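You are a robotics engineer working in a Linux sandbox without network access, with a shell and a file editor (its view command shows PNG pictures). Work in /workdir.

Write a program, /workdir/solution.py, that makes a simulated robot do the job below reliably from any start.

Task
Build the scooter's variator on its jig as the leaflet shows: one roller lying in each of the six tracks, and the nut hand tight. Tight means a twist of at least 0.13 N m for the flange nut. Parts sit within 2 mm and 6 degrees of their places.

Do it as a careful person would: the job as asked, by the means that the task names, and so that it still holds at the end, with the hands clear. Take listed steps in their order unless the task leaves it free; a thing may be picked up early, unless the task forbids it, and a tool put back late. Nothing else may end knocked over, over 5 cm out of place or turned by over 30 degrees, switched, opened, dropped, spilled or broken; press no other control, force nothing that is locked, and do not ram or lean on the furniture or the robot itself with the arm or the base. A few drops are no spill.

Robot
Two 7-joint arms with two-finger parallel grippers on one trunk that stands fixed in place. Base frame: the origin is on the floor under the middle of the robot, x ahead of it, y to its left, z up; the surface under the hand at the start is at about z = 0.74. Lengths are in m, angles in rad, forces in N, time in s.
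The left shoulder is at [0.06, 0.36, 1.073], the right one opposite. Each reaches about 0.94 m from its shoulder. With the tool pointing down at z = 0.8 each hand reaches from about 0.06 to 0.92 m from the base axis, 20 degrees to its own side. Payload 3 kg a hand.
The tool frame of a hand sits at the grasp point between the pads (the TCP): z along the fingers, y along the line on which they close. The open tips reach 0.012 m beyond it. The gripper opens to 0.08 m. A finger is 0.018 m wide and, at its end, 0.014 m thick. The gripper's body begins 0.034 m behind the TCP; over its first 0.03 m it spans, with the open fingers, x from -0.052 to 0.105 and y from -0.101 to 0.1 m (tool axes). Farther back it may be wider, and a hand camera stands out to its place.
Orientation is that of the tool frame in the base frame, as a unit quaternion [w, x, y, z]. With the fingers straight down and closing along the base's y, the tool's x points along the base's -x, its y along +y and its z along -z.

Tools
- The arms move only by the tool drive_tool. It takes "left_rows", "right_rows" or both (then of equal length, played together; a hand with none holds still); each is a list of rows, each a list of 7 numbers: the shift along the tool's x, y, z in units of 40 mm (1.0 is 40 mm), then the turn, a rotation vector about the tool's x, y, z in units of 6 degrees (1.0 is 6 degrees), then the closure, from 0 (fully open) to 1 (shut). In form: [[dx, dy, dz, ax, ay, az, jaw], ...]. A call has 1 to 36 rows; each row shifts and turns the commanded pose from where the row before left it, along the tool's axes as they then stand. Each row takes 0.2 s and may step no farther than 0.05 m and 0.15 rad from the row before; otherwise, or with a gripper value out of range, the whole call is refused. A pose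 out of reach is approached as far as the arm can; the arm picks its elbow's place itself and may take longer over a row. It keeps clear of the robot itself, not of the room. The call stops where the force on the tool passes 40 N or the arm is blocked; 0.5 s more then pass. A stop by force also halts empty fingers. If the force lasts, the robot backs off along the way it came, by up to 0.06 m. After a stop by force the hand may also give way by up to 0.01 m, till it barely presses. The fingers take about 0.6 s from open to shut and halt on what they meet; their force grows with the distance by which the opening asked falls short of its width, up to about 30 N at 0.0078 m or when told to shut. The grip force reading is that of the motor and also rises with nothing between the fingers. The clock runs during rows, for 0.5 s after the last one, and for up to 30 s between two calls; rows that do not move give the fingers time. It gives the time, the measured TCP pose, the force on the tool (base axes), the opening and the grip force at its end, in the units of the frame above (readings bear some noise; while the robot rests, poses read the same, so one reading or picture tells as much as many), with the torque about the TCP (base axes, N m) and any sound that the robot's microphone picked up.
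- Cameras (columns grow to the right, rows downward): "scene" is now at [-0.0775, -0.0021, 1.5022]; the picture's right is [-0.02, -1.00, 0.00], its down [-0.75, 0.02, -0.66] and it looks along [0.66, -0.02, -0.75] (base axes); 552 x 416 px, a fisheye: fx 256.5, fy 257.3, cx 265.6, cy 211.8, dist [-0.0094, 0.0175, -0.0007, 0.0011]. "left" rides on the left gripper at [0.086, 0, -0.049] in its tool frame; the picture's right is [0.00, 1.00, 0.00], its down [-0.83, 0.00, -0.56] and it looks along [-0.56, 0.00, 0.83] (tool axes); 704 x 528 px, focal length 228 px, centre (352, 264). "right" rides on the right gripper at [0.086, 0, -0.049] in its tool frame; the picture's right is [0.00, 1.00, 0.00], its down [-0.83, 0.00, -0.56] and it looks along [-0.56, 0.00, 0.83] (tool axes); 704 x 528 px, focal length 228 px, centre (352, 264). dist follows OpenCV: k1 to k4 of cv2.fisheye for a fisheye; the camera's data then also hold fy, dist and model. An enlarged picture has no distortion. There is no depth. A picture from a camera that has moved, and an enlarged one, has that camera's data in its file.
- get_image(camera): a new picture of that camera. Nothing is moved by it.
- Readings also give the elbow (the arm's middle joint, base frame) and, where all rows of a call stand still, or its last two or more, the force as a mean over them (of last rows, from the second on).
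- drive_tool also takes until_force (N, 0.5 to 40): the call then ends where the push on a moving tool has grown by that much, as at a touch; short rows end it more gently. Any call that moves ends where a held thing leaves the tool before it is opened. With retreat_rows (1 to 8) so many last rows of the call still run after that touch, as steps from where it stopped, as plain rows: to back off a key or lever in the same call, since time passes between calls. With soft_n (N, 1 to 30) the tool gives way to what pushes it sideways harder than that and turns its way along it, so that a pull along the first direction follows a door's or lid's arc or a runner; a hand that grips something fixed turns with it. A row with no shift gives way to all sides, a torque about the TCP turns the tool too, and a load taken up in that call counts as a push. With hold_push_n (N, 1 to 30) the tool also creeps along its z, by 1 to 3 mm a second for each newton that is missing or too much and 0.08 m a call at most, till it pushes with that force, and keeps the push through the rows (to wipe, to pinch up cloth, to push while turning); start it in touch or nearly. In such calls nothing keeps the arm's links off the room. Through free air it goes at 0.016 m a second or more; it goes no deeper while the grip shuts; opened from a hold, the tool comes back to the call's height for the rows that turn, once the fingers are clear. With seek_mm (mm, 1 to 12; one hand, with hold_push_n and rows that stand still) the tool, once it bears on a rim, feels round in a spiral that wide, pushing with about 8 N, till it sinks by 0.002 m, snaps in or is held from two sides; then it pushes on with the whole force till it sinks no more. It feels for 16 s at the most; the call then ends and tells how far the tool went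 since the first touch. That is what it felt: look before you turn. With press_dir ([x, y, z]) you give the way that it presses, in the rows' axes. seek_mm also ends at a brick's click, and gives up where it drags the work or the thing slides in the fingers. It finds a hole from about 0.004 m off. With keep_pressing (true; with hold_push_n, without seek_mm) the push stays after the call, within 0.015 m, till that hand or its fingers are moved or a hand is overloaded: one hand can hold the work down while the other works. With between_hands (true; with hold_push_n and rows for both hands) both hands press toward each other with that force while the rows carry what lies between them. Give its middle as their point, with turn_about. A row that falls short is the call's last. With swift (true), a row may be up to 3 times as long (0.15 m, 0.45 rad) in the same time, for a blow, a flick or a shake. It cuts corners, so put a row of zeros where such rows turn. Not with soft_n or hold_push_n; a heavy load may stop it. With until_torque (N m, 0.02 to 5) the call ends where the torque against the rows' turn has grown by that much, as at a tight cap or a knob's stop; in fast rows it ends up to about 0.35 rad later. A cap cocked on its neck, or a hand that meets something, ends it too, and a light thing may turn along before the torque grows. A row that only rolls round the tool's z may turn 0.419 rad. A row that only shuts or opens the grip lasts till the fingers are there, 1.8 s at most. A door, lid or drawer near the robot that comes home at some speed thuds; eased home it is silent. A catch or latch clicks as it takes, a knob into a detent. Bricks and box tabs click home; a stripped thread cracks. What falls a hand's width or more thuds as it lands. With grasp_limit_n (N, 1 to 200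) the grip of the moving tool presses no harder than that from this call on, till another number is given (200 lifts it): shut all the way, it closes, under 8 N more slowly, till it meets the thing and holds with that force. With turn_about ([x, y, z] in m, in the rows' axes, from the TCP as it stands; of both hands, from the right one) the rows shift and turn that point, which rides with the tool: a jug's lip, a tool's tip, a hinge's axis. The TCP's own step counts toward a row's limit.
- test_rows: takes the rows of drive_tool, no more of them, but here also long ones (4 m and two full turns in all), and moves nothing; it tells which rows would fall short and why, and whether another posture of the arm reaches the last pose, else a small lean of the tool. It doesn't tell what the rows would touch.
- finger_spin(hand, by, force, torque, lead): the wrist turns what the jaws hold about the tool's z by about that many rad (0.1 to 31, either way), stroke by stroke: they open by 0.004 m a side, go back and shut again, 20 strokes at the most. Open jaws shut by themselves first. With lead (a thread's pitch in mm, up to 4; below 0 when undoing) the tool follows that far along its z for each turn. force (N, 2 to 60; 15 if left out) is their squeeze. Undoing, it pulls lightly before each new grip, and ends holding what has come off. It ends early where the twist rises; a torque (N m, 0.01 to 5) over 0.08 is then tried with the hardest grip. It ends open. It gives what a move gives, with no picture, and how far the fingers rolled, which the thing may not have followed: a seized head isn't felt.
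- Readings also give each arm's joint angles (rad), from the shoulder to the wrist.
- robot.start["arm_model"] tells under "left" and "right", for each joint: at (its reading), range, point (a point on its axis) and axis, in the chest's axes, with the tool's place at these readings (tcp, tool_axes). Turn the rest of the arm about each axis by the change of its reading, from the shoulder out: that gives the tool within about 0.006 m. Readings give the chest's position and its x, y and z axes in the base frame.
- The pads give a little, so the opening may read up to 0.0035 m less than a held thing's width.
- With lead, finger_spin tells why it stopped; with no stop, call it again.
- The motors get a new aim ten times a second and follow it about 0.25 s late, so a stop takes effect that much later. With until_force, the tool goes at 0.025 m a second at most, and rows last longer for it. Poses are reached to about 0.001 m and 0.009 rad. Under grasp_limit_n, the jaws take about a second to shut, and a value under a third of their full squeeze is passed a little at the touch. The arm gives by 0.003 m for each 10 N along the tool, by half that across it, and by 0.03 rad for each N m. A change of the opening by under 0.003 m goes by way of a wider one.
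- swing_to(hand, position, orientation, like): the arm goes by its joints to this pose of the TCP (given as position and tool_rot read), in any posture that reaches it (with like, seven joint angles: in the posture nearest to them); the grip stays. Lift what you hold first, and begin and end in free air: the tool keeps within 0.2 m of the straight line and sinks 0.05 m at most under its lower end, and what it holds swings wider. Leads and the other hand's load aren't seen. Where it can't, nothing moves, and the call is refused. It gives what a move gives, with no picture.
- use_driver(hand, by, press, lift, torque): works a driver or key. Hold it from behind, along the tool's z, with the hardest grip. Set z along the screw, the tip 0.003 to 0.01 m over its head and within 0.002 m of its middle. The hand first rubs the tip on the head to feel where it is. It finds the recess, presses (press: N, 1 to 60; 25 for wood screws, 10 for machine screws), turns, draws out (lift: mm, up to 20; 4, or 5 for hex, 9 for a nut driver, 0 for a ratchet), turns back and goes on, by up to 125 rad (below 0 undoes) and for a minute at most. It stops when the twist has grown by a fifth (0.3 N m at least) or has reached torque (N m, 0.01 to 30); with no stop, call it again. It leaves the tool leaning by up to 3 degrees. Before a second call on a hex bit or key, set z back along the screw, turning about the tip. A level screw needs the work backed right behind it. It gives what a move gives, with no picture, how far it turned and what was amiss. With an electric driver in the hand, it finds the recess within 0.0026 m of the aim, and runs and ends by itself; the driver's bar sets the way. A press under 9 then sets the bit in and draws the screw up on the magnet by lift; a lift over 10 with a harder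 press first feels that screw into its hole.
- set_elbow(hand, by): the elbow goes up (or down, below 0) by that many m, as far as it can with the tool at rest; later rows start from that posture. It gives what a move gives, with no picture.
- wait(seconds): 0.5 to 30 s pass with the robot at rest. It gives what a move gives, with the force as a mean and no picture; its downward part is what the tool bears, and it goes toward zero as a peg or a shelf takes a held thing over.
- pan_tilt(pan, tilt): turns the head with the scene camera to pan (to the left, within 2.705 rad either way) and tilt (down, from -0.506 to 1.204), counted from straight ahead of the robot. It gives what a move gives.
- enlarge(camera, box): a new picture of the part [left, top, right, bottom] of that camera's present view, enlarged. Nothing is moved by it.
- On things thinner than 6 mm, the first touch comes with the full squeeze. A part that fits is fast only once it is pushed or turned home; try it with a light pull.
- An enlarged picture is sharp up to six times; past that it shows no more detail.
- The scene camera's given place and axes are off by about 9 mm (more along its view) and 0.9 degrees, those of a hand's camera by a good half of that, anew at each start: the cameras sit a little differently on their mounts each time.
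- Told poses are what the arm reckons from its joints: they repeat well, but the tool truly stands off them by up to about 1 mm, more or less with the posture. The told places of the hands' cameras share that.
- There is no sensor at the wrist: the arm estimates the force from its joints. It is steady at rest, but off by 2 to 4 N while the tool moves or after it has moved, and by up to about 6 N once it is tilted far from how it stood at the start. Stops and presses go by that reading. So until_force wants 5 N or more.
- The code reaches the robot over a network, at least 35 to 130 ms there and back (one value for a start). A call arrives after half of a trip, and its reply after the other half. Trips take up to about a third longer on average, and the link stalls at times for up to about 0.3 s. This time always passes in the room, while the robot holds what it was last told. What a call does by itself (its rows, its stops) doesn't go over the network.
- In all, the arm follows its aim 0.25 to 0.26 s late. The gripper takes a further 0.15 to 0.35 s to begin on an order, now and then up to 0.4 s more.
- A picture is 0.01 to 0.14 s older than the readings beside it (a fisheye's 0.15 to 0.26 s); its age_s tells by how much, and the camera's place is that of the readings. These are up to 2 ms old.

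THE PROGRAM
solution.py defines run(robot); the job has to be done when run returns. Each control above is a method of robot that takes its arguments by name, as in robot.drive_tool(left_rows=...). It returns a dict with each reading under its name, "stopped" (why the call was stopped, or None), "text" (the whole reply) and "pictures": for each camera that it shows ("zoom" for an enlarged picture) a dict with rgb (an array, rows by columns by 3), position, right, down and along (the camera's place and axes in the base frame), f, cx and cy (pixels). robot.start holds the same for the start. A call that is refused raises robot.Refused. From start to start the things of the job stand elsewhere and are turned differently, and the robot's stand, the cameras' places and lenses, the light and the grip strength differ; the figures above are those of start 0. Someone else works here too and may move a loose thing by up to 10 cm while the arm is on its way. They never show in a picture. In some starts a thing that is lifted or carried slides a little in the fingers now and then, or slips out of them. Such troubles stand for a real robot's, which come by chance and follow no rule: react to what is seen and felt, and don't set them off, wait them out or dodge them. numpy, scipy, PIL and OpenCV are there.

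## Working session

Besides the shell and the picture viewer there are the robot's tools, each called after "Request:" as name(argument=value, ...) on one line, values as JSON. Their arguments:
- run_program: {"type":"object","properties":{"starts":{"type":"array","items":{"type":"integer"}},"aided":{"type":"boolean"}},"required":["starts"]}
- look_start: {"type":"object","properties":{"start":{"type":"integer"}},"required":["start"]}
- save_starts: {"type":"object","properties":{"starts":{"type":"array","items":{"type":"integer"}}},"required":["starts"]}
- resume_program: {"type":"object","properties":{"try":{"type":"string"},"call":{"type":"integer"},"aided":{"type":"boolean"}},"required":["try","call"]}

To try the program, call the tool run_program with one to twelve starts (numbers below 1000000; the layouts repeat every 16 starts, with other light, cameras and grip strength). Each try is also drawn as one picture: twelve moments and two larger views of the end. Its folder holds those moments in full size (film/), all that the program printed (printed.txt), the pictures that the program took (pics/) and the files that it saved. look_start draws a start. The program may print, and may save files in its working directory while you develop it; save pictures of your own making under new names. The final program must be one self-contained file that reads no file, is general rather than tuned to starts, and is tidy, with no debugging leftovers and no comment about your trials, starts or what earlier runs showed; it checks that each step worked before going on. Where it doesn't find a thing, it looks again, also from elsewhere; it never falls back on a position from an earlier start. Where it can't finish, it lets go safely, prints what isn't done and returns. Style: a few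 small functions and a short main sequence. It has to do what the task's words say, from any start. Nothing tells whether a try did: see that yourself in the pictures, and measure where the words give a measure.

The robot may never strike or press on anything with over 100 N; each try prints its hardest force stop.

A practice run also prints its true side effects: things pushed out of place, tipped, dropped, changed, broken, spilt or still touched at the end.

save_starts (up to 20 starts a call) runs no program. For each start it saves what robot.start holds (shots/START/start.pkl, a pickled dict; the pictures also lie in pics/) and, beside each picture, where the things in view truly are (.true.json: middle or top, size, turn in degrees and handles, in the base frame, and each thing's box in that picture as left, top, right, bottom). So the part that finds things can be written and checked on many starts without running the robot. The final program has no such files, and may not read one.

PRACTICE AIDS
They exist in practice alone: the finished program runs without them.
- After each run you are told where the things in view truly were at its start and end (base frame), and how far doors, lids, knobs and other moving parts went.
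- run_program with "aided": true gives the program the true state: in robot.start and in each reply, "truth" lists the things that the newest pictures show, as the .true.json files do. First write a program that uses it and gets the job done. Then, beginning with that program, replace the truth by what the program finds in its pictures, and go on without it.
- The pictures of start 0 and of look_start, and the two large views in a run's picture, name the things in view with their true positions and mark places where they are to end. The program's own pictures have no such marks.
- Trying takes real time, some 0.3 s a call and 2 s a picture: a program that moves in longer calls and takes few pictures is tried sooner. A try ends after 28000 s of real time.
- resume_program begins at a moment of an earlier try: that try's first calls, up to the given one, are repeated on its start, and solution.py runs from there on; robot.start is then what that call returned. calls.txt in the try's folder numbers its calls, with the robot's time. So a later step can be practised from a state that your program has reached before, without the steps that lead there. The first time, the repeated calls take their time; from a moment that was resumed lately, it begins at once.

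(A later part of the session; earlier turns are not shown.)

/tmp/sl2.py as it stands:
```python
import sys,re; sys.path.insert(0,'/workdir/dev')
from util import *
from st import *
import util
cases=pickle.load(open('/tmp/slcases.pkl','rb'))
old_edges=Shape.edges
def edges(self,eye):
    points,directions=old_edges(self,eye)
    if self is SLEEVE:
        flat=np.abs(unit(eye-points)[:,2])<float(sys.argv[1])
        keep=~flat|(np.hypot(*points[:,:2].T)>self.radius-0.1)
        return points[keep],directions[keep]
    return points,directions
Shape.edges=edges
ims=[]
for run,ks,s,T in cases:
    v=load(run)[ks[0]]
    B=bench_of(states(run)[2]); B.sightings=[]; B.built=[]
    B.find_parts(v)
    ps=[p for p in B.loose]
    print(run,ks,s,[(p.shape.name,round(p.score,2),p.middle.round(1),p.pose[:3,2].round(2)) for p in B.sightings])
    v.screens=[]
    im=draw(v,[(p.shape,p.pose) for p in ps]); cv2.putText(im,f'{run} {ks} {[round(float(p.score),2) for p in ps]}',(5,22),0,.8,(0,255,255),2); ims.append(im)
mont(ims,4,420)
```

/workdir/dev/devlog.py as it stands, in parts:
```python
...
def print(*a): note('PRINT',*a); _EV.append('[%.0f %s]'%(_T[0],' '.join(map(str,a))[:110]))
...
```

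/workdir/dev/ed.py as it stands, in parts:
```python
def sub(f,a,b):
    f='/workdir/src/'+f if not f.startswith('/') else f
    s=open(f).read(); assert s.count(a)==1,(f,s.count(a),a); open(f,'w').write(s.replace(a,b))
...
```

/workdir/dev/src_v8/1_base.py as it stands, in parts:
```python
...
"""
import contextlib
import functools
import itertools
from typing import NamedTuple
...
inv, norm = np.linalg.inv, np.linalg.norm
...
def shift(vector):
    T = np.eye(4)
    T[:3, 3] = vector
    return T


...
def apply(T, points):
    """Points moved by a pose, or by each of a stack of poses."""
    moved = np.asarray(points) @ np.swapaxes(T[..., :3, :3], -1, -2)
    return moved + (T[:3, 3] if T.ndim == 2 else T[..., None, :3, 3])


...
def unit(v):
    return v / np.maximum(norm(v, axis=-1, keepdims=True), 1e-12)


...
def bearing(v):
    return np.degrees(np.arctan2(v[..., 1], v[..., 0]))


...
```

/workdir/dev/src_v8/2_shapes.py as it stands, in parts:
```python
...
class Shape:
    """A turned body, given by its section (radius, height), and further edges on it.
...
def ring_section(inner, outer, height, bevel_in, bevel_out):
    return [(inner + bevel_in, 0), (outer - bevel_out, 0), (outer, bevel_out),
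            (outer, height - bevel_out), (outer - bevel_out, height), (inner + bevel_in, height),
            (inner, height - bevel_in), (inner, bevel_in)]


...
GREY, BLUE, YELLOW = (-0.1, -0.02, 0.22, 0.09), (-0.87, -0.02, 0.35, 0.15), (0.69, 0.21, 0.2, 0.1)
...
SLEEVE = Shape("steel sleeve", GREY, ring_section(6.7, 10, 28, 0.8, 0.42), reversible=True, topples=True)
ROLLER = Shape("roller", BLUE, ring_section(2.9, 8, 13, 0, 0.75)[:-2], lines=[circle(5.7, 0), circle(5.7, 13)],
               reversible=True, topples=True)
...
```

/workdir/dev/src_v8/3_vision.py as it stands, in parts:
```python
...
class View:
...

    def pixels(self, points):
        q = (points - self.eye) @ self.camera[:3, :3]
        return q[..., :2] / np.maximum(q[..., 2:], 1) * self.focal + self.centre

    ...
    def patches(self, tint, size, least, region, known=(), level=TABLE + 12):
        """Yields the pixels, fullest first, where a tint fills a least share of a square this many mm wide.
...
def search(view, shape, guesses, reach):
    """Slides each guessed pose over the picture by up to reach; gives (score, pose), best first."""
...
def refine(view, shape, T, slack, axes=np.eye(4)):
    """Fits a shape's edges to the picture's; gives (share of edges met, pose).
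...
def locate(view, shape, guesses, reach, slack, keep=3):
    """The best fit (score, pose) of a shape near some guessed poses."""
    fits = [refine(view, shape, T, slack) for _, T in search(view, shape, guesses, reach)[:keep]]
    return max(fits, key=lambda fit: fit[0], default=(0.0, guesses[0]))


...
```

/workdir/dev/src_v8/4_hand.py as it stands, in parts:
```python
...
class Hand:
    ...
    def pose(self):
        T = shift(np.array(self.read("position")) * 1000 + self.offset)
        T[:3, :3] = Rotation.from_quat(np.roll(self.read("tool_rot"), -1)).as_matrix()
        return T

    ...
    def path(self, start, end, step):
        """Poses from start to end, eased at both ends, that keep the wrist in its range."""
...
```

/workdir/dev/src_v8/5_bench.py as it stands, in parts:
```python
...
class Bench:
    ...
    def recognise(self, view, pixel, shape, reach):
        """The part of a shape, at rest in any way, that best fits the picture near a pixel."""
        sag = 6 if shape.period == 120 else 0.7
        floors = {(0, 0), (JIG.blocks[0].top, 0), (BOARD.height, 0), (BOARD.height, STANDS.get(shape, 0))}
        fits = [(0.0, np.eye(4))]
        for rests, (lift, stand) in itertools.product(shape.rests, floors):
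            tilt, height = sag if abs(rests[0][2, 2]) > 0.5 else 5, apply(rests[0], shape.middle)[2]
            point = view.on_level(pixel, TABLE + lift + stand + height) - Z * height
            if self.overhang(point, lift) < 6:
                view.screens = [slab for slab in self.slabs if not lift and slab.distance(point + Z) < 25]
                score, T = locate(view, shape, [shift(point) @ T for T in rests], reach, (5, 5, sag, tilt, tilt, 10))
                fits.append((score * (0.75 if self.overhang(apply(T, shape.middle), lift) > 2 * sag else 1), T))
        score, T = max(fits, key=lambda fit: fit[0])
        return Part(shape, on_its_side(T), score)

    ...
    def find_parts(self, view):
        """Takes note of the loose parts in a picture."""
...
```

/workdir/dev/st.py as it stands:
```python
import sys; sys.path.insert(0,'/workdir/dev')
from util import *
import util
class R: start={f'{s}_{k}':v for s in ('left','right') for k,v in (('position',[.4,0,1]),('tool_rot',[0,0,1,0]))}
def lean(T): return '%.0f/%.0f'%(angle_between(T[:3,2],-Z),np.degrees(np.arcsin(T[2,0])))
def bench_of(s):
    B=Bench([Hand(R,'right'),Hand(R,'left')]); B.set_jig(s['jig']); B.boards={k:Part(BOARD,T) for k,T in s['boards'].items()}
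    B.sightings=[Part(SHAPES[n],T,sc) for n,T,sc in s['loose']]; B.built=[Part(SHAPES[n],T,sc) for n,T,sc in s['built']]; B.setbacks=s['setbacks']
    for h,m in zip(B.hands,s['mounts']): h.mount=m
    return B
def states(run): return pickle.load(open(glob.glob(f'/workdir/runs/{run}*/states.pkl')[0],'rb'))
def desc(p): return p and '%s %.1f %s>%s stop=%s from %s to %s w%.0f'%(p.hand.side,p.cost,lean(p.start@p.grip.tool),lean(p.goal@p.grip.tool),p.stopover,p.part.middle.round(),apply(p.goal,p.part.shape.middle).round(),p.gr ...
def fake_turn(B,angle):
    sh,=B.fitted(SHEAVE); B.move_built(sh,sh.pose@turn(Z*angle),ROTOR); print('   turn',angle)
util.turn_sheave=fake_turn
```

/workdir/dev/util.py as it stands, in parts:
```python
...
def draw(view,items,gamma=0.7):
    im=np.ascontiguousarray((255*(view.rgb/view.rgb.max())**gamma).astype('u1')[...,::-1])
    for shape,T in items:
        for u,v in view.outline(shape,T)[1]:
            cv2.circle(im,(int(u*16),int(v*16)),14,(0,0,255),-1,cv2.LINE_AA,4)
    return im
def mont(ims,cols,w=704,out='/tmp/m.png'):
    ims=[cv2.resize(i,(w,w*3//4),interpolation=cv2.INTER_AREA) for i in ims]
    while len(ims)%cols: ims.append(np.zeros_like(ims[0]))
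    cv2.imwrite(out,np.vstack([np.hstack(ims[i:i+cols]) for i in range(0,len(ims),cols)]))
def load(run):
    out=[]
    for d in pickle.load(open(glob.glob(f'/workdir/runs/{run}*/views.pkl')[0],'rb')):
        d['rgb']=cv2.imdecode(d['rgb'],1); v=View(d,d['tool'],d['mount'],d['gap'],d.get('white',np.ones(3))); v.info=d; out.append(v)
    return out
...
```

View /tmp/m.png

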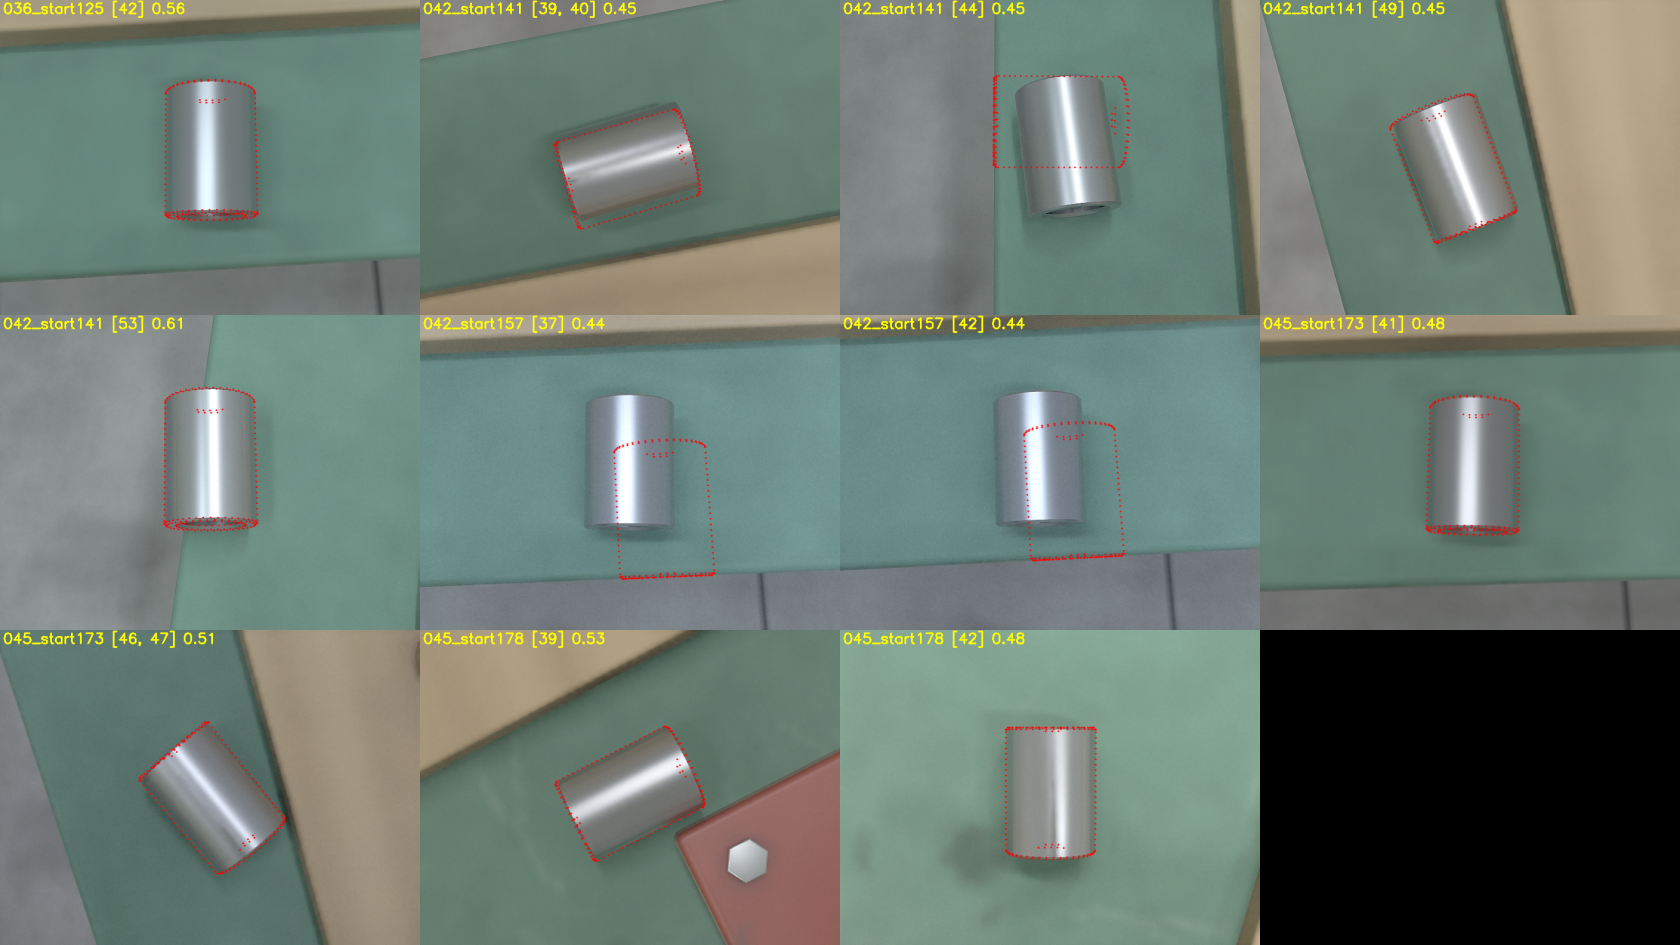

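```bash
cd /workdir && export OMP_NUM_THREADS=1 && sed -i "s/B=bench_of(states(run)\[2\])/B=bench_of(states(run if run[:3]=='045' else '045_start173')[2])/" /tmp/sl2.py && python3 /tmp/sl2.py 0.3; ls runs/*/states.pkl | wc -l; sed -n 1,200p dev/devlog.py
```

```text
036_start125 [42] 0.56 [('steel sleeve', np.float64(0.61), array([659.7, 145.9, 748.7]), array([ 1.  , -0.05, -0.02]))]
042_start141 [39, 40] 0.45 [('steel sleeve', np.float64(0.48), array([667.4, 241. , 749.7]), array([-0.09,  1.  , -0.  ]))]
042_start141 [44] 0.45 []
042_start141 [49] 0.45 [('steel sleeve', np.float64(0.63), array([670.7, 209.9, 749.7]), array([-0.12,  0.99, -0.01]))]
042_start141 [53] 0.61 [('steel sleeve', np.float64(0.74), array([639.7, 171.6, 749.3]), array([-0.15,  0.99, -0.01]))]
042_start157 [37] 0.44 [('steel sleeve', np.float64(0.45), array([659.7, 146.3, 749.4]), array([ 1.  , -0.05, -0.03]))]
042_start157 [42] 0.44 [('steel sleeve', np.float64(0.5), array([656.2, 137.5, 749.2]), array([ 1.  , -0.02, -0.03]))]
045_start173 [41] 0.48 [('steel sleeve', np.float64(0.47), array([658.7, 145.9, 749.5]), array([ 1.  , -0.04, -0.03]))]
045_start173 [46, 47] 0.51 []
045_start178 [39] 0.53 [('flange nut', np.float64(0.42), array([690. ,  39.7, 751.5]), array([-0.01, -1.  ,  0.06])), ('steel sleeve', np.float64(0.71), array([685.9,  42.6, 749.6]), array([ 1.  , -0.01,  0.02]))]
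045_start178 [42] 0.48 [('flange nut', np.float64(0.42), array([629.7,  11.8, 751.4]), array([-0.26,  0.96,  0.04])), ('steel sleeve', np.float64(0.52), array([632.3,  16.3, 749.3]), array([ 0.96,  0.26, -0.04]))]
14

# ---- dev logging
import pickle, time, sys, traceback
np.set_printoptions(precision=2,suppress=True,linewidth=200)
_LOG=[]; _TXT=[]; _T=[0.0]; _CALL=[0]; _EV=[]
def _fmt(a): return '%.2f'%a if isinstance(a,(float,np.floating)) else str(a)
def note(*a): _TXT.append('%6.1f c%-4d '%(_T[0],_CALL[0])+' '.join(map(_fmt,a)))
def _pose(T): return '%s ax%s yaw %.1f'%(T[:3,3],T[:3,2],bearing(T[:3,0]))
_look=Hand.look
def _logged(self,point,radius):
    v=_look(self,point,radius)
    _LOG.append(dict(rgb=cv2.imencode('.png',v.rgb)[1],f=v.focal,cx=v.centre[0]+.5,cy=v.centre[1]+.5,tool=v.tool,mount=self.mount,white=self.white,gap=v.gap,side=self.side,point=np.array(point),time=self.reading['time'],fits=[],by=sys._getframe(1).f_code.co_name))
    v.index=len(_LOG)-1; note('  look',v.index,self.side,_LOG[-1]['by'],np.array(point),radius)
    return v
Hand.look=_logged
_play=Hand.play
def _played(self,poses,trust=(0.,0.),**o):
    n=len(self.rows(poses,3 if o.get('swift') else 1)); r='RAISED'
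    try:
        r=_play(self,poses,trust,**o); return r
    finally:
        _T[0]=self.reading['time']
        f=sys._getframe(1); who=[]
        while len(who)<3 and f: who+=[f.f_code.co_name] if f.f_code.co_name not in ('follow','_w','go') else []; f=f.f_back
        extra=[l for l in self.reading['text'].split('\n') if 'sound' in l.lower() or 'microphone' in l.lower() or 'heard' in l.lower()]
        note('   ',self.side[0],'<'.join(who),n,self.pose[:3,3].round(1),'err',(self.pose-poses[-1])[:3,3],'%.1f'%norm(turn_vector(self.pose@inv(poses[-1]))),'gap %.1f'%self.gap,'F',np.round(self.read('wrist_force'),1),'Mz %.2f'%self.read('wrist_torque')[2],'st %.2f'%self.strain(self.pose),'q',*np.degrees(self.read('joint angles')).round().astype(int)[[2,4,5,6,0,1]],'m%.0f'%self.posture(self.pose)[3],('STOP '+r) if r else '',extra or '')
_call=Hand.call
def _called(self,control,**k):
    _CALL[0]+=1; return _call(self,control,**k)
Hand.call=_called
Hand.play=_played
def _wrap(name,after):
    f=globals()[name]
    def _w(*a,**k):
        t=time.process_time(); r=f(*a,**k); after(sys._getframe(1).f_code.co_name,a,r,time.process_time()-t); return r
    globals()[name]=_w
def _fit(by,a,r,t):
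    f=sys._getframe(2); chain=[]
    while f and len(chain)<3: chain+=[f.f_code.co_name] if f.f_code.co_name not in ('_w','<listcomp>','<genexpr>') else []; f=f.f_back
    if chain[0] in ('recognise','locate') or (chain[0]=='see_nut' and r[0]<.45): return
    note('  fit',chain[0],a[0].index,a[1].name,r[0],_pose(r[1])); _LOG[a[0].index]['fits'].append((a[1].name,r[0],r[1]))
_wrap('locate',_fit); _wrap('refine',_fit)
_regard=regard
def regard(bench,hand):
    b=hand.load; r=_regard(bench,hand); a=hand.load
    note('  held',r,a.middle,'change',a.middle-b.middle,turn_vector(a.pose@inv(b.pose))); return r
_wrap('check_work',lambda by,a,r,t:note('CHECK',a[2].name,r,'missing',a[0].missing(a[2]),[((p.middle-a[0].jig[:3,3]).round(1).tolist(),round(float(p.score),2)) for p in a[0].fitted(a[2])],'strays',[(p.shape.name,p.middle.round(1).tolist()) for p in a[0].loose if a[0].on_work(p.middle)]))
_wrap('see_nut',lambda by,a,r,t:note('NUT',*r))
_wrap('lower',lambda by,a,r,t:(note('LOWERED',r),r.any() and _EV.append('nudge-'+a[1].load.shape.name.split()[-1])))
_wrap('bring_seat_near',lambda by,a,r,t:note('bring cpu',t))
_wrap('fit_mount',lambda by,a,r,t:note('mount',(inv(LENS)@r[0])[:3,3],turn_vector(inv(LENS)@r[0]),'jig',_pose(r[1])))
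_wrap('scan',lambda by,a,r,t:note('scan',a[2],'cpu',t,[(p.shape.name.split()[-1],round(float(p.score),2),*p.middle.round().astype(int).tolist()) for p in a[0].loose if abs(p.middle[1]-a[0].jig[1,3]-a[2])<90]))
_wrap('inspect',lambda by,a,r,t:note('inspect',*((r.shape.name,r.score,_pose(r.pose),'moved',r.middle-a[2].middle) if r else ('NOT FOUND',))))
def _lean(T): return 'lean %.0f tip %.0f'%(angle_between(T[:3,2],-Z),np.degrees(np.arcsin(T[2,0])))
_pick=pick
def pick(bench,p):
    note('PICK',p.part.shape.name,p.hand.side,'cost',p.cost,'w',p.grip.width,_lean(p.start@p.grip.tool),'->',_lean(p.goal@p.grip.tool),'goal',_pose(p.goal),'held',apply(inv(p.grip.tool),p.part.shape.middle),'gz %.1f'%(apply(p.goal,p.part.shape.middle)[2]-TABLE)); _pick(bench,p)
_wrap('choose',lambda by,a,r,t:(note('CHOOSE cpu',t,r and (r.hand.side,round(r.cost,1),r.part.middle,r.stopover)),r and r.stopover and _EV.append('stage-'+r.part.shape.name.split()[-1])))
_wrap('plan_shove',lambda by,a,r,t:(note('SHOVE',t,r[0],r[3],r[1] and _lean(r[2])),_EV.append('shove')))
_wrap('turn_sheave',lambda by,a,r,t:(note('TURNED',a[1],'now',bearing(a[0].fitted(SHEAVE)[0].pose[:3,0])),_EV.append('turn')))
_print=print
def print(*a): note('PRINT',*a); _EV.append('[%.0f %s]'%(_T[0],' '.join(map(str,a))[:110]))
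_run=run
def run(robot):
    t0=time.time()
    try: (body if 'body' in globals() else _run)(robot)
    except Exception: note(traceback.format_exc()); _EV.append(traceback.format_exc()[-400:])
    finally:
        pickle.dump(_LOG,open('views.pkl','wb')); open('log.txt','w').write('\n'.join(_TXT)+'\n')
        _print('sim %.0f real %.0f cpu %.0f'%(_T[0],time.time()-t0,time.process_time()),*_EV)
_STATES=[]
def _state(bench):
    p=lambda ps:[(x.shape.name,x.pose,x.score) for x in ps]
    return dict(t=_T[0],call=_CALL[0],jig=bench.jig,boards={k:v.pose for k,v in bench.boards.items()},loose=p(bench.loose),built=p(bench.built),setbacks=bench.setbacks,mounts=[h.mount for h in bench.hands])
_choose=choose
def choose(bench,parts,goals):
    _STATES.append(dict(_state(bench),shape=parts[0].shape.name)); note('STATE',len(_STATES)-1); pickle.dump(_STATES,open('states.pkl','wb'))
    return _choose(bench,parts,goals)
_regard2=regard
def regard(bench,hand):
    st=_state(bench); load=hand.load; pose=hand.pose; r=_regard2(bench,hand)
    _LOG[-1].update(state=st,load=(load.shape.name,load.pose),after=hand.load.pose,pose=pose); return r
```

View /tmp/m.png

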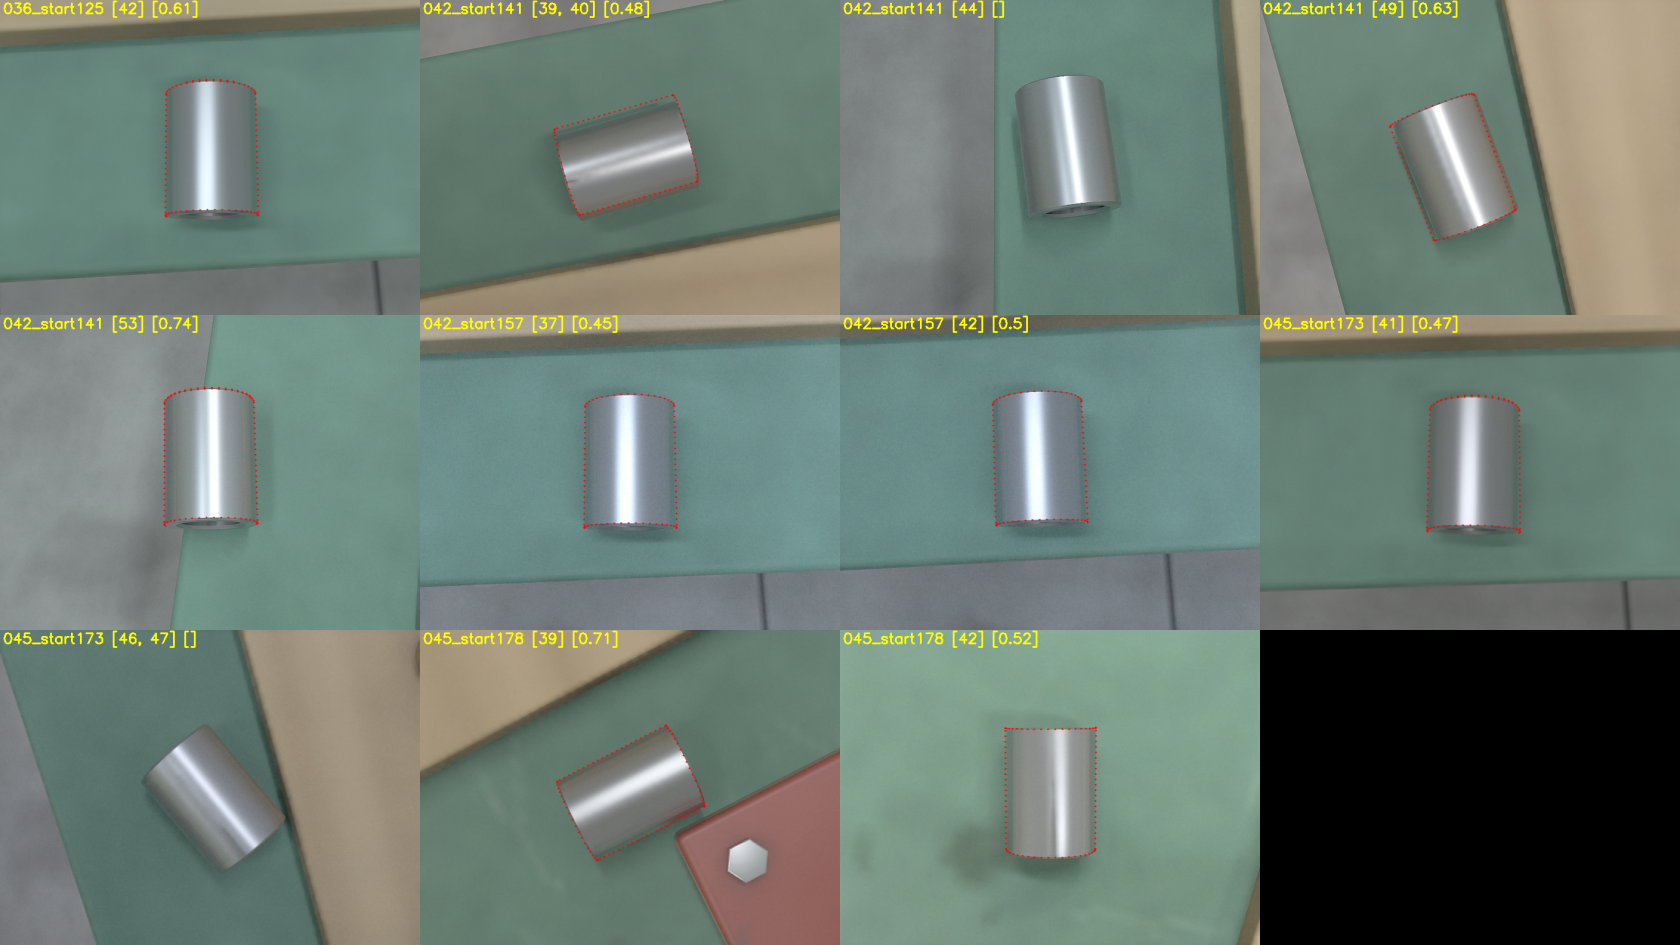

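```bash
cd /workdir && export OMP_NUM_THREADS=1 && cat > /tmp/sl3.py <<'EOF'
import sys,re; sys.path.insert(0,'/workdir/dev')
from util import *
from st import *
import util
cases=pickle.load(open('/tmp/slcases.pkl','rb'))
old_edges=Shape.edges
FL=[0.3]
def edges(self,eye):
    points,directions=old_edges(self,eye)
    if self.name==SLEEVE.name:
        flat=np.abs(unit(eye-points)[:,2])<FL[0]
        keep=~flat|(np.hypot(*points[:,:2].T)>self.radius-0.1)
        return points[keep],directions[keep]
    return points,directions
Shape.edges=edges
data=[]
for run,ks,s,T in cases:
    v=load(run)[ks[0]]
    B=bench_of(states(run if run[:3]=='045' else '045_start173')[2]); B.sightings=[]; B.built=[]
    px=next(v.patches(GREY,15,0.15,B.open_ground)); data.append((v,B,px))
sec=ring_section(6.7, 10, 28, 0.8, 0.42)
for fl,grain,rings in [(0.3,.6,None),(0.3,1,None),(0.3,1.4,None),(0,1,None),(0,1,[(7.2,0),(10,.3),(10,27.7),(7.2,28)]),(0,1.4,[(7.2,0),(10,.3),(10,27.7),(7.2,28)]),(0.3,1,[(7.2,0),(10,.3),(10,27.7),(7.2,28)])]:
    FL[0]=fl
    S=Shape("steel sleeve", GREY, sec, rings=rings, reversible=True, topples=True, grain=grain)
    print(fl,grain,bool(rings))
    out=[]
    for v,B,px in data:
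        p=B.recognise(v,px,S,9); out.append('%.2f(%.1f %.1f %.0f)'%(p.score,*p.middle[:2],bearing(p.pose[:3,2])%180))
    print('  ',*out)
EOF
python3 /tmp/sl3.py
```

```text
0.3 0.6 False
   0.61(659.7 145.9 177) 0.48(667.4 241.0 95) 0.38(650.4 207.3 96) 0.63(670.7 209.9 97) 0.74(639.7 171.6 98) 0.45(659.7 146.3 177) 0.50(656.2 137.5 179) 0.47(658.7 145.9 178) 0.37(676.5 184.6 114) 0.71(685.9 42.6 179) 0.52(632.3 16.3 15)
0.3 1 False
   0.67(659.4 145.9 177) 0.56(668.1 241.3 94) 0.50(651.2 207.5 92) 0.71(670.6 209.8 97) 0.73(639.7 171.4 98) 0.59(659.7 146.4 177) 0.63(656.1 137.6 179) 0.65(658.7 146.1 177) 0.43(672.4 182.6 114) 0.71(685.9 42.6 179) 0.65(632.3 16.3 15)
0.3 1.4 False
   0.39(659.7 139.0 177) 0.58(668.2 241.3 93) 0.60(650.4 207.3 97) 0.50(680.4 210.4 90) 0.38(631.9 170.6 99) 0.68(659.7 146.4 177) 0.42(656.6 130.5 179) 0.39(659.0 139.0 177) 0.43(672.3 182.5 115) 0.40(686.1 55.9 180) 0.64(632.3 16.3 15)
0 1 False
   0.45(648.5 139.3 179) 0.42(668.3 240.6 93) 0.40(665.2 215.8 6) 0.57(670.6 209.4 97) 0.56(639.7 171.6 98) 0.42(661.0 146.4 177) 0.43(657.3 137.5 179) 0.48(660.4 146.0 177) 0.36(672.5 182.2 116) 0.47(685.7 41.6 1) 0.48(632.8 16.4 15)
0 1 True
   0.55(659.8 145.9 177) 0.52(668.1 241.5 93) 0.41(651.1 207.7 92) 0.66(670.6 209.4 97) 0.62(639.7 171.5 98) 0.49(661.0 146.3 177) 0.50(657.4 137.5 179) 0.54(659.0 146.1 177) 0.41(672.5 182.2 116) 0.67(685.7 42.6 180) 0.53(632.7 16.4 15)
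0 1.4 True
   0.59(659.8 145.9 177) 0.56(667.7 240.5 96) 0.49(651.2 207.7 92) 0.49(680.4 210.2 90) 0.34(631.9 170.9 99) 0.50(657.2 146.5 177) 0.48(656.4 137.5 179) 0.57(658.9 146.1 177) 0.40(672.5 182.2 116) 0.65(685.6 42.6 179) 0.52(632.7 16.4 15)
0.3 1 True
   0.65(659.4 145.9 177) 0.52(668.1 241.3 93) 0.49(650.4 207.3 96) 0.67(670.6 209.8 97) 0.70(639.7 171.4 98) 0.56(659.6 146.4 177) 0.60(656.0 137.6 179) 0.62(658.6 146.1 177) 0.41(672.4 182.4 115) 0.71(685.9 42.6 180) 0.60(632.2 16.3 15)
```

```bash
cd /workdir && export OMP_NUM_THREADS=1 && cat > /tmp/sl4.py <<'EOF'
import sys,re,copy; sys.path.insert(0,'/workdir/dev')
from util import *
from st import *
import util
cases=pickle.load(open('/tmp/slcases.pkl','rb'))
old_edges=Shape.edges
FL=[0.3]; MODE=[0]
def edges(self,eye):
    points,directions=old_edges(self,eye)
    if self.name==SLEEVE.name:
        flat=np.abs(unit(eye-points)[:,2])<FL[0]
        keep=~flat|(np.hypot(*points[:,:2].T)>self.radius-0.1)
        return points[keep],directions[keep]
    return points,directions
Shape.edges=edges
def hues(v):
    if not hasattr(v,'h'):
        w=copy.copy(v); w.levels={}; rgb=v.rgb+np.float32(4); w.rgb=120*rgb/rgb.mean(axis=2,keepdims=True); v.h=w
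    v.h.screens=v.screens
    return v.h
def loc(view, shape, guesses, reach, slack, keep=3):
    lying=abs(guesses[0][2,2])<.5
    a=hues(view) if lying and MODE[0]>0 else view
    b=hues(view) if lying and MODE[0]>1 else view
    fits = [refine(b, shape, T, slack) for _, T in search(a, shape, guesses, reach)[:keep]]
    return max(fits, key=lambda fit: fit[0], default=(0.0, guesses[0]))
util.locate=loc
data=[]
for run,ks,s,T in cases:
  for k in ks:
    v=load(run)[k]
    B=bench_of(states(run if run[:3]=='045' else '045_start173')[2]); B.sightings=[]; B.built=[]
    px=min(v.patches(GREY,15,0.15,B.open_ground),key=lambda p:norm(p-v.pixels(apply(T,SLEEVE.middle)))); data.append((v,B,px))
sec=ring_section(6.7, 10, 28, 0.8, 0.42)
for mode,fl,grain in [(1,0.3,.6),(1,0.3,1),(2,.3,1),(1,.3,1.4),(2,.3,1.4),(1,0,.6),(1,0,1)]:
    FL[0]=fl; MODE[0]=mode
    S=Shape("steel sleeve", GREY, sec, reversible=True, topples=True, grain=grain)
    print(mode,fl,grain)
    out=[]; ims=[]
    for v,B,px in data:
        p=B.recognise(v,px,S,9); out.append('%.2f(%.1f %.1f %.0f)'%(p.score,*p.middle[:2],bearing(p.pose[:3,2])%180))
        v.screens=[]; ims.append(draw(v,[(S,p.pose)]))
    print('  ',*out)
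    if (mode,fl,grain)==(1,.3,1): mont(ims,5,380)
EOF
python3 /tmp/sl4.py
```

```text
1 0.3 0.6
   0.61(659.6 145.9 177) 0.48(667.4 241.0 95) 0.00(0.0 0.0 0) 0.25(649.7 214.1 180) 0.63(670.7 209.9 97) 0.76(639.7 171.6 98) 0.46(659.7 146.3 177) 0.50(656.2 137.5 179) 0.48(658.7 145.9 178) 0.33(680.3 183.7 90) 0.47(674.0 183.5 114) 0.71(685.9 42.6 179) 0.51(632.4 16.2 15)
1 0.3 1
   0.67(659.3 145.9 177) 0.55(668.2 241.2 94) 0.00(0.0 0.0 0) 0.44(650.3 207.4 97) 0.71(670.6 209.8 97) 0.73(639.7 171.4 98) 0.59(659.7 146.4 177) 0.63(656.1 137.6 179) 0.65(658.7 146.1 177) 0.45(672.4 182.5 114) 0.46(674.0 183.4 114) 0.71(685.9 42.6 179) 0.63(632.4 16.3 15)
2 0.3 1
   0.48(659.5 145.9 177) 0.77(668.9 241.1 95) 0.00(0.0 0.0 0) 0.76(651.7 207.7 96) 0.72(671.5 209.9 97) 0.44(638.6 171.5 99) 0.37(659.8 146.8 180) 0.37(656.4 136.2 180) 0.48(659.1 147.3 177) 0.61(674.1 183.5 114) 0.63(674.2 183.2 114) 0.66(686.0 42.5 179) 0.52(632.3 17.9 15)
1 0.3 1.4
   0.75(659.5 145.9 177) 0.59(668.2 241.2 93) 0.00(0.0 0.0 0) 0.61(650.4 207.4 97) 0.59(671.3 210.0 99) 0.74(639.7 171.2 99) 0.69(659.7 146.4 177) 0.68(656.2 137.6 179) 0.72(658.8 146.1 177) 0.56(676.4 184.5 114) 0.44(680.2 183.9 90) 0.71(685.9 42.6 179) 0.61(632.4 16.3 15)
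2 0.3 1.4
   0.48(659.7 147.2 177) 0.76(668.9 241.0 96) 0.00(0.0 0.0 0) 0.75(651.6 207.7 96) 0.76(671.6 209.9 98) 0.43(638.9 171.3 100) 0.45(659.8 147.4 177) 0.41(656.1 138.5 179) 0.50(658.9 147.2 177) 0.67(674.1 183.5 114) 0.62(674.2 183.3 113) 0.66(685.9 42.5 180) 0.51(632.3 17.9 15)
1 0 0.6
   0.38(660.9 145.9 177) 0.36(668.1 240.6 96) 0.00(0.0 0.0 0) 0.40(649.8 214.1 180) 0.46(670.8 209.4 98) 0.62(639.7 171.7 98) 0.42(649.4 146.7 180) 0.30(657.3 137.5 179) 0.48(659.2 146.0 177) 0.38(674.1 183.0 114) 0.51(673.9 183.7 113) 0.53(685.6 42.6 179) 0.48(632.8 16.5 15)
1 0 1
   0.41(660.1 145.9 177) 0.45(667.8 240.5 97) 0.00(0.0 0.0 0) 0.30(649.7 214.0 1) 0.55(670.6 209.4 98) 0.57(639.7 171.6 98) 0.44(661.0 146.4 177) 0.41(657.3 137.5 179) 0.48(660.4 146.0 177) 0.38(672.2 183.1 113) 0.48(673.9 183.8 114) 0.58(685.7 42.6 180) 0.50(632.8 16.5 15)
```

View /tmp/m.png

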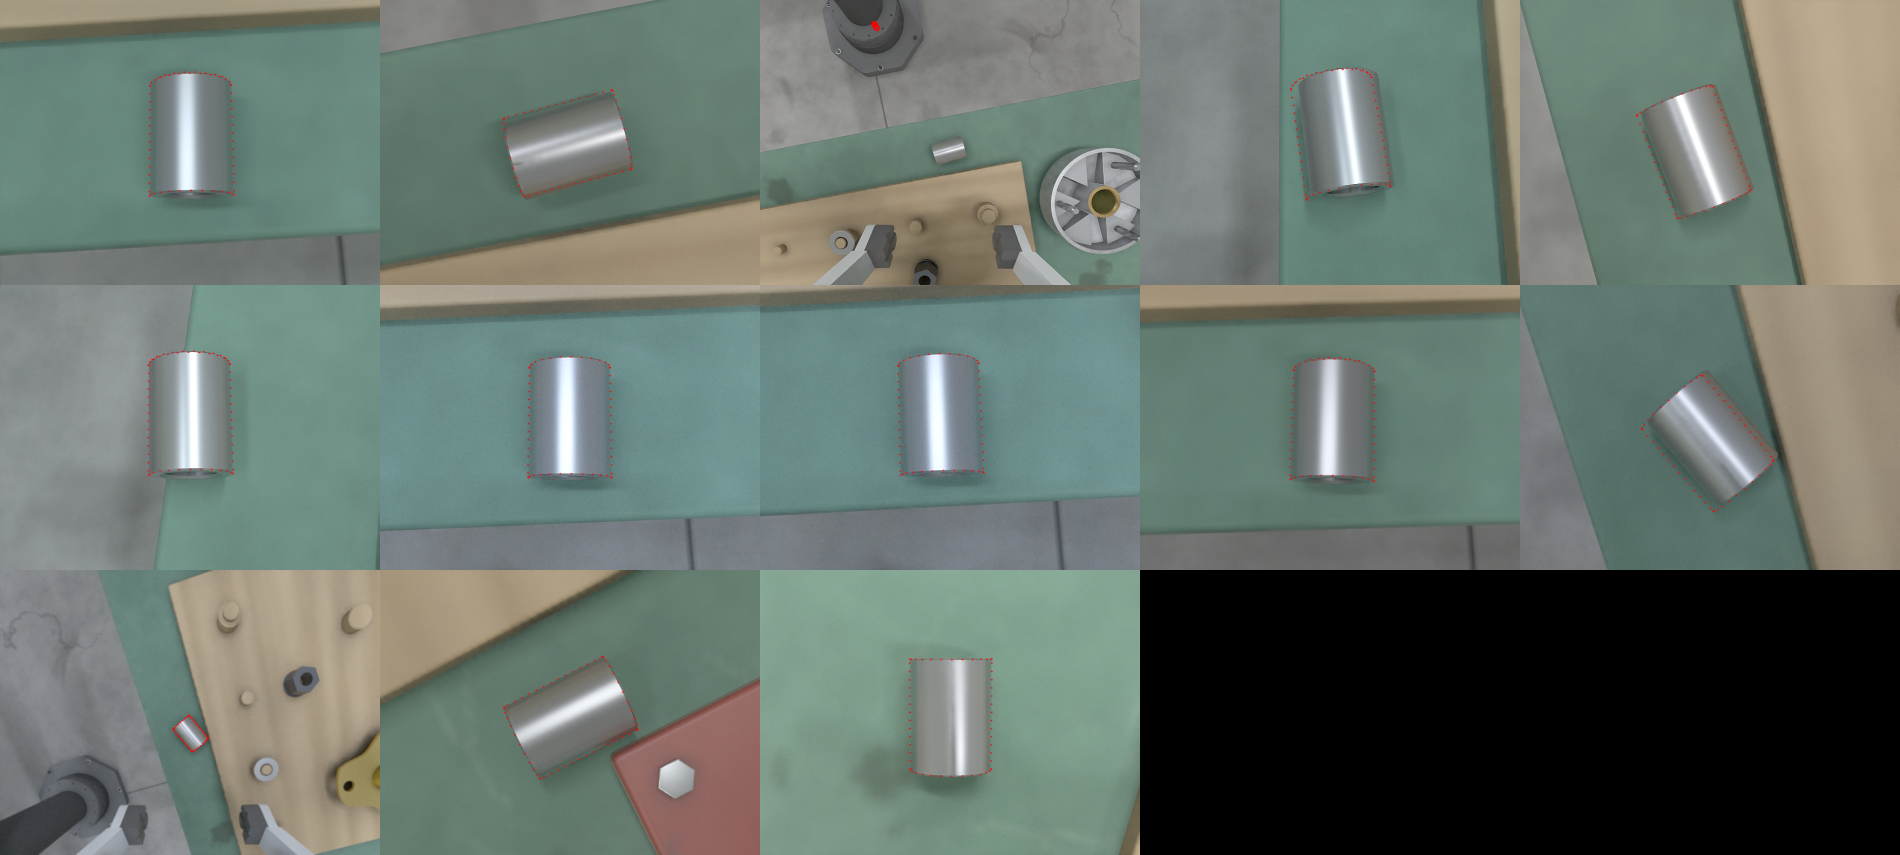

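```bash
cd /workdir && export OMP_NUM_THREADS=1 && cat > /tmp/e.py <<'EOF'
import sys; sys.path.insert(0,'/workdir/dev')
from ed import *
sub('1_base.py','import contextlib\n','import contextlib\nimport copy\n')
sub('2_shapes.py','''ROLLER = Shape("roller"''','''LYING_SLEEVE = Shape("lying sleeve", GREY, SLEEVE.section, rings=[(10, 0.3), (10, 27.7)], grain=1)
ROLLER = Shape("roller"''')
sub('3_vision.py','''    def pixels(self, points):''','''    def unlit(self):
        """The same view in its hues alone, without glints and shadows."""
        view, rgb = copy.copy(self), self.rgb + np.float32(4)
        view.rgb, view.levels = 120 * rgb / rgb.mean(axis=2, keepdims=True), self.levels.setdefault("unlit", {})
        return view

    def pixels(self, points):''')
sub('3_vision.py','''    fits = [refine(view, shape, T, slack) for _, T in search(view, shape, guesses, reach)[:keep]]
''','''    views = [view.unlit(), view] if shape is LYING_SLEEVE else [view]  # its glints are stronger than its edges
    fits = [refine(seen, shape, T, slack) for _, T in search(views[0], shape, guesses, reach)[:keep] for seen in views]
''')
sub('5_bench.py','''            tilt, height = sag if abs(rests[0][2, 2]) > 0.5 else 5, apply(rests[0], shape.middle)[2]
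''','''            lying, height = abs(rests[0][2, 2]) < 0.5, apply(rests[0], shape.middle)[2]
            tilt, model = 5 if lying else sag, LYING_SLEEVE if lying and shape is SLEEVE else shape
''')
sub('5_bench.py','score, T = locate(view, shape, [shift(point) @ T for T in rests], reach','score, T = locate(view, model, [shift(point) @ T for T in rests], reach')
EOF
python3 /tmp/e.py && cat > /tmp/sl5.py <<'EOF'
import sys,re,copy; sys.path.insert(0,'/workdir/dev')
from util import *
from st import *
cases=pickle.load(open('/tmp/slcases.pkl','rb'))
ims=[]
for run,ks,s,T in cases:
  for k in ks:
    v=load(run)[k]
    B=bench_of(states(run if run[:3]=='045' else '045_start173')[2]); B.sightings=[]; B.built=[]
    B.find_parts(v)
    print(run,k,s,[(p.shape.name[-6:],round(float(p.score),2),*p.middle.round(1).tolist(),round(bearing(p.pose[:3,2])%180)) for p in B.sightings if norm(p.middle-T[:3,3])<40 or p.shape is SLEEVE])
    v.screens=[]
    ims.append(draw(v,[(p.shape,p.pose) for p in B.loose]))
mont(ims,5,380)
EOF
python3 /tmp/sl5.py
```

```text
036_start125 42 0.56 [('sleeve', 0.65, 659.4, 145.9, 749.5, 177)]
042_start141 39 0.45 [('sleeve', 0.78, 668.9, 241.1, 749.8, 95)]
042_start141 40 0.45 [('e bush', 0.44, 663.0, 247.2, 747.6, 7), ('sleeve', 0.77, 669.3, 241.0, 749.9, 96)]
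042_start141 44 0.45 [('sleeve', 0.74, 651.7, 207.6, 749.7, 96)]
042_start141 49 0.45 [('sleeve', 0.76, 671.6, 209.9, 749.7, 98)]
042_start141 53 0.61 [('sleeve', 0.71, 639.7, 171.4, 749.7, 98)]
042_start157 37 0.44 [('sleeve', 0.56, 659.6, 146.4, 749.6, 177)]
042_start157 42 0.44 [('sleeve', 0.6, 656.0, 137.6, 749.6, 179)]
045_start173 41 0.48 [('sleeve', 0.62, 658.6, 146.1, 749.5, 177)]
045_start173 46 0.51 [('sleeve', 0.62, 674.1, 183.5, 749.7, 114)]
045_start173 47 0.51 [('e bush', 0.47, 676.7, 176.7, 747.7, 21), ('sleeve', 0.66, 674.2, 183.3, 750.1, 114)]
045_start178 39 0.53 [('ge nut', 0.42, 690.0, 39.7, 751.5, 89), ('sleeve', 0.7, 685.9, 42.6, 749.8, 180)]
045_start178 42 0.48 [('ge nut', 0.42, 629.7, 11.8, 751.4, 105), ('sleeve', 0.61, 632.2, 16.3, 749.6, 15)]
```

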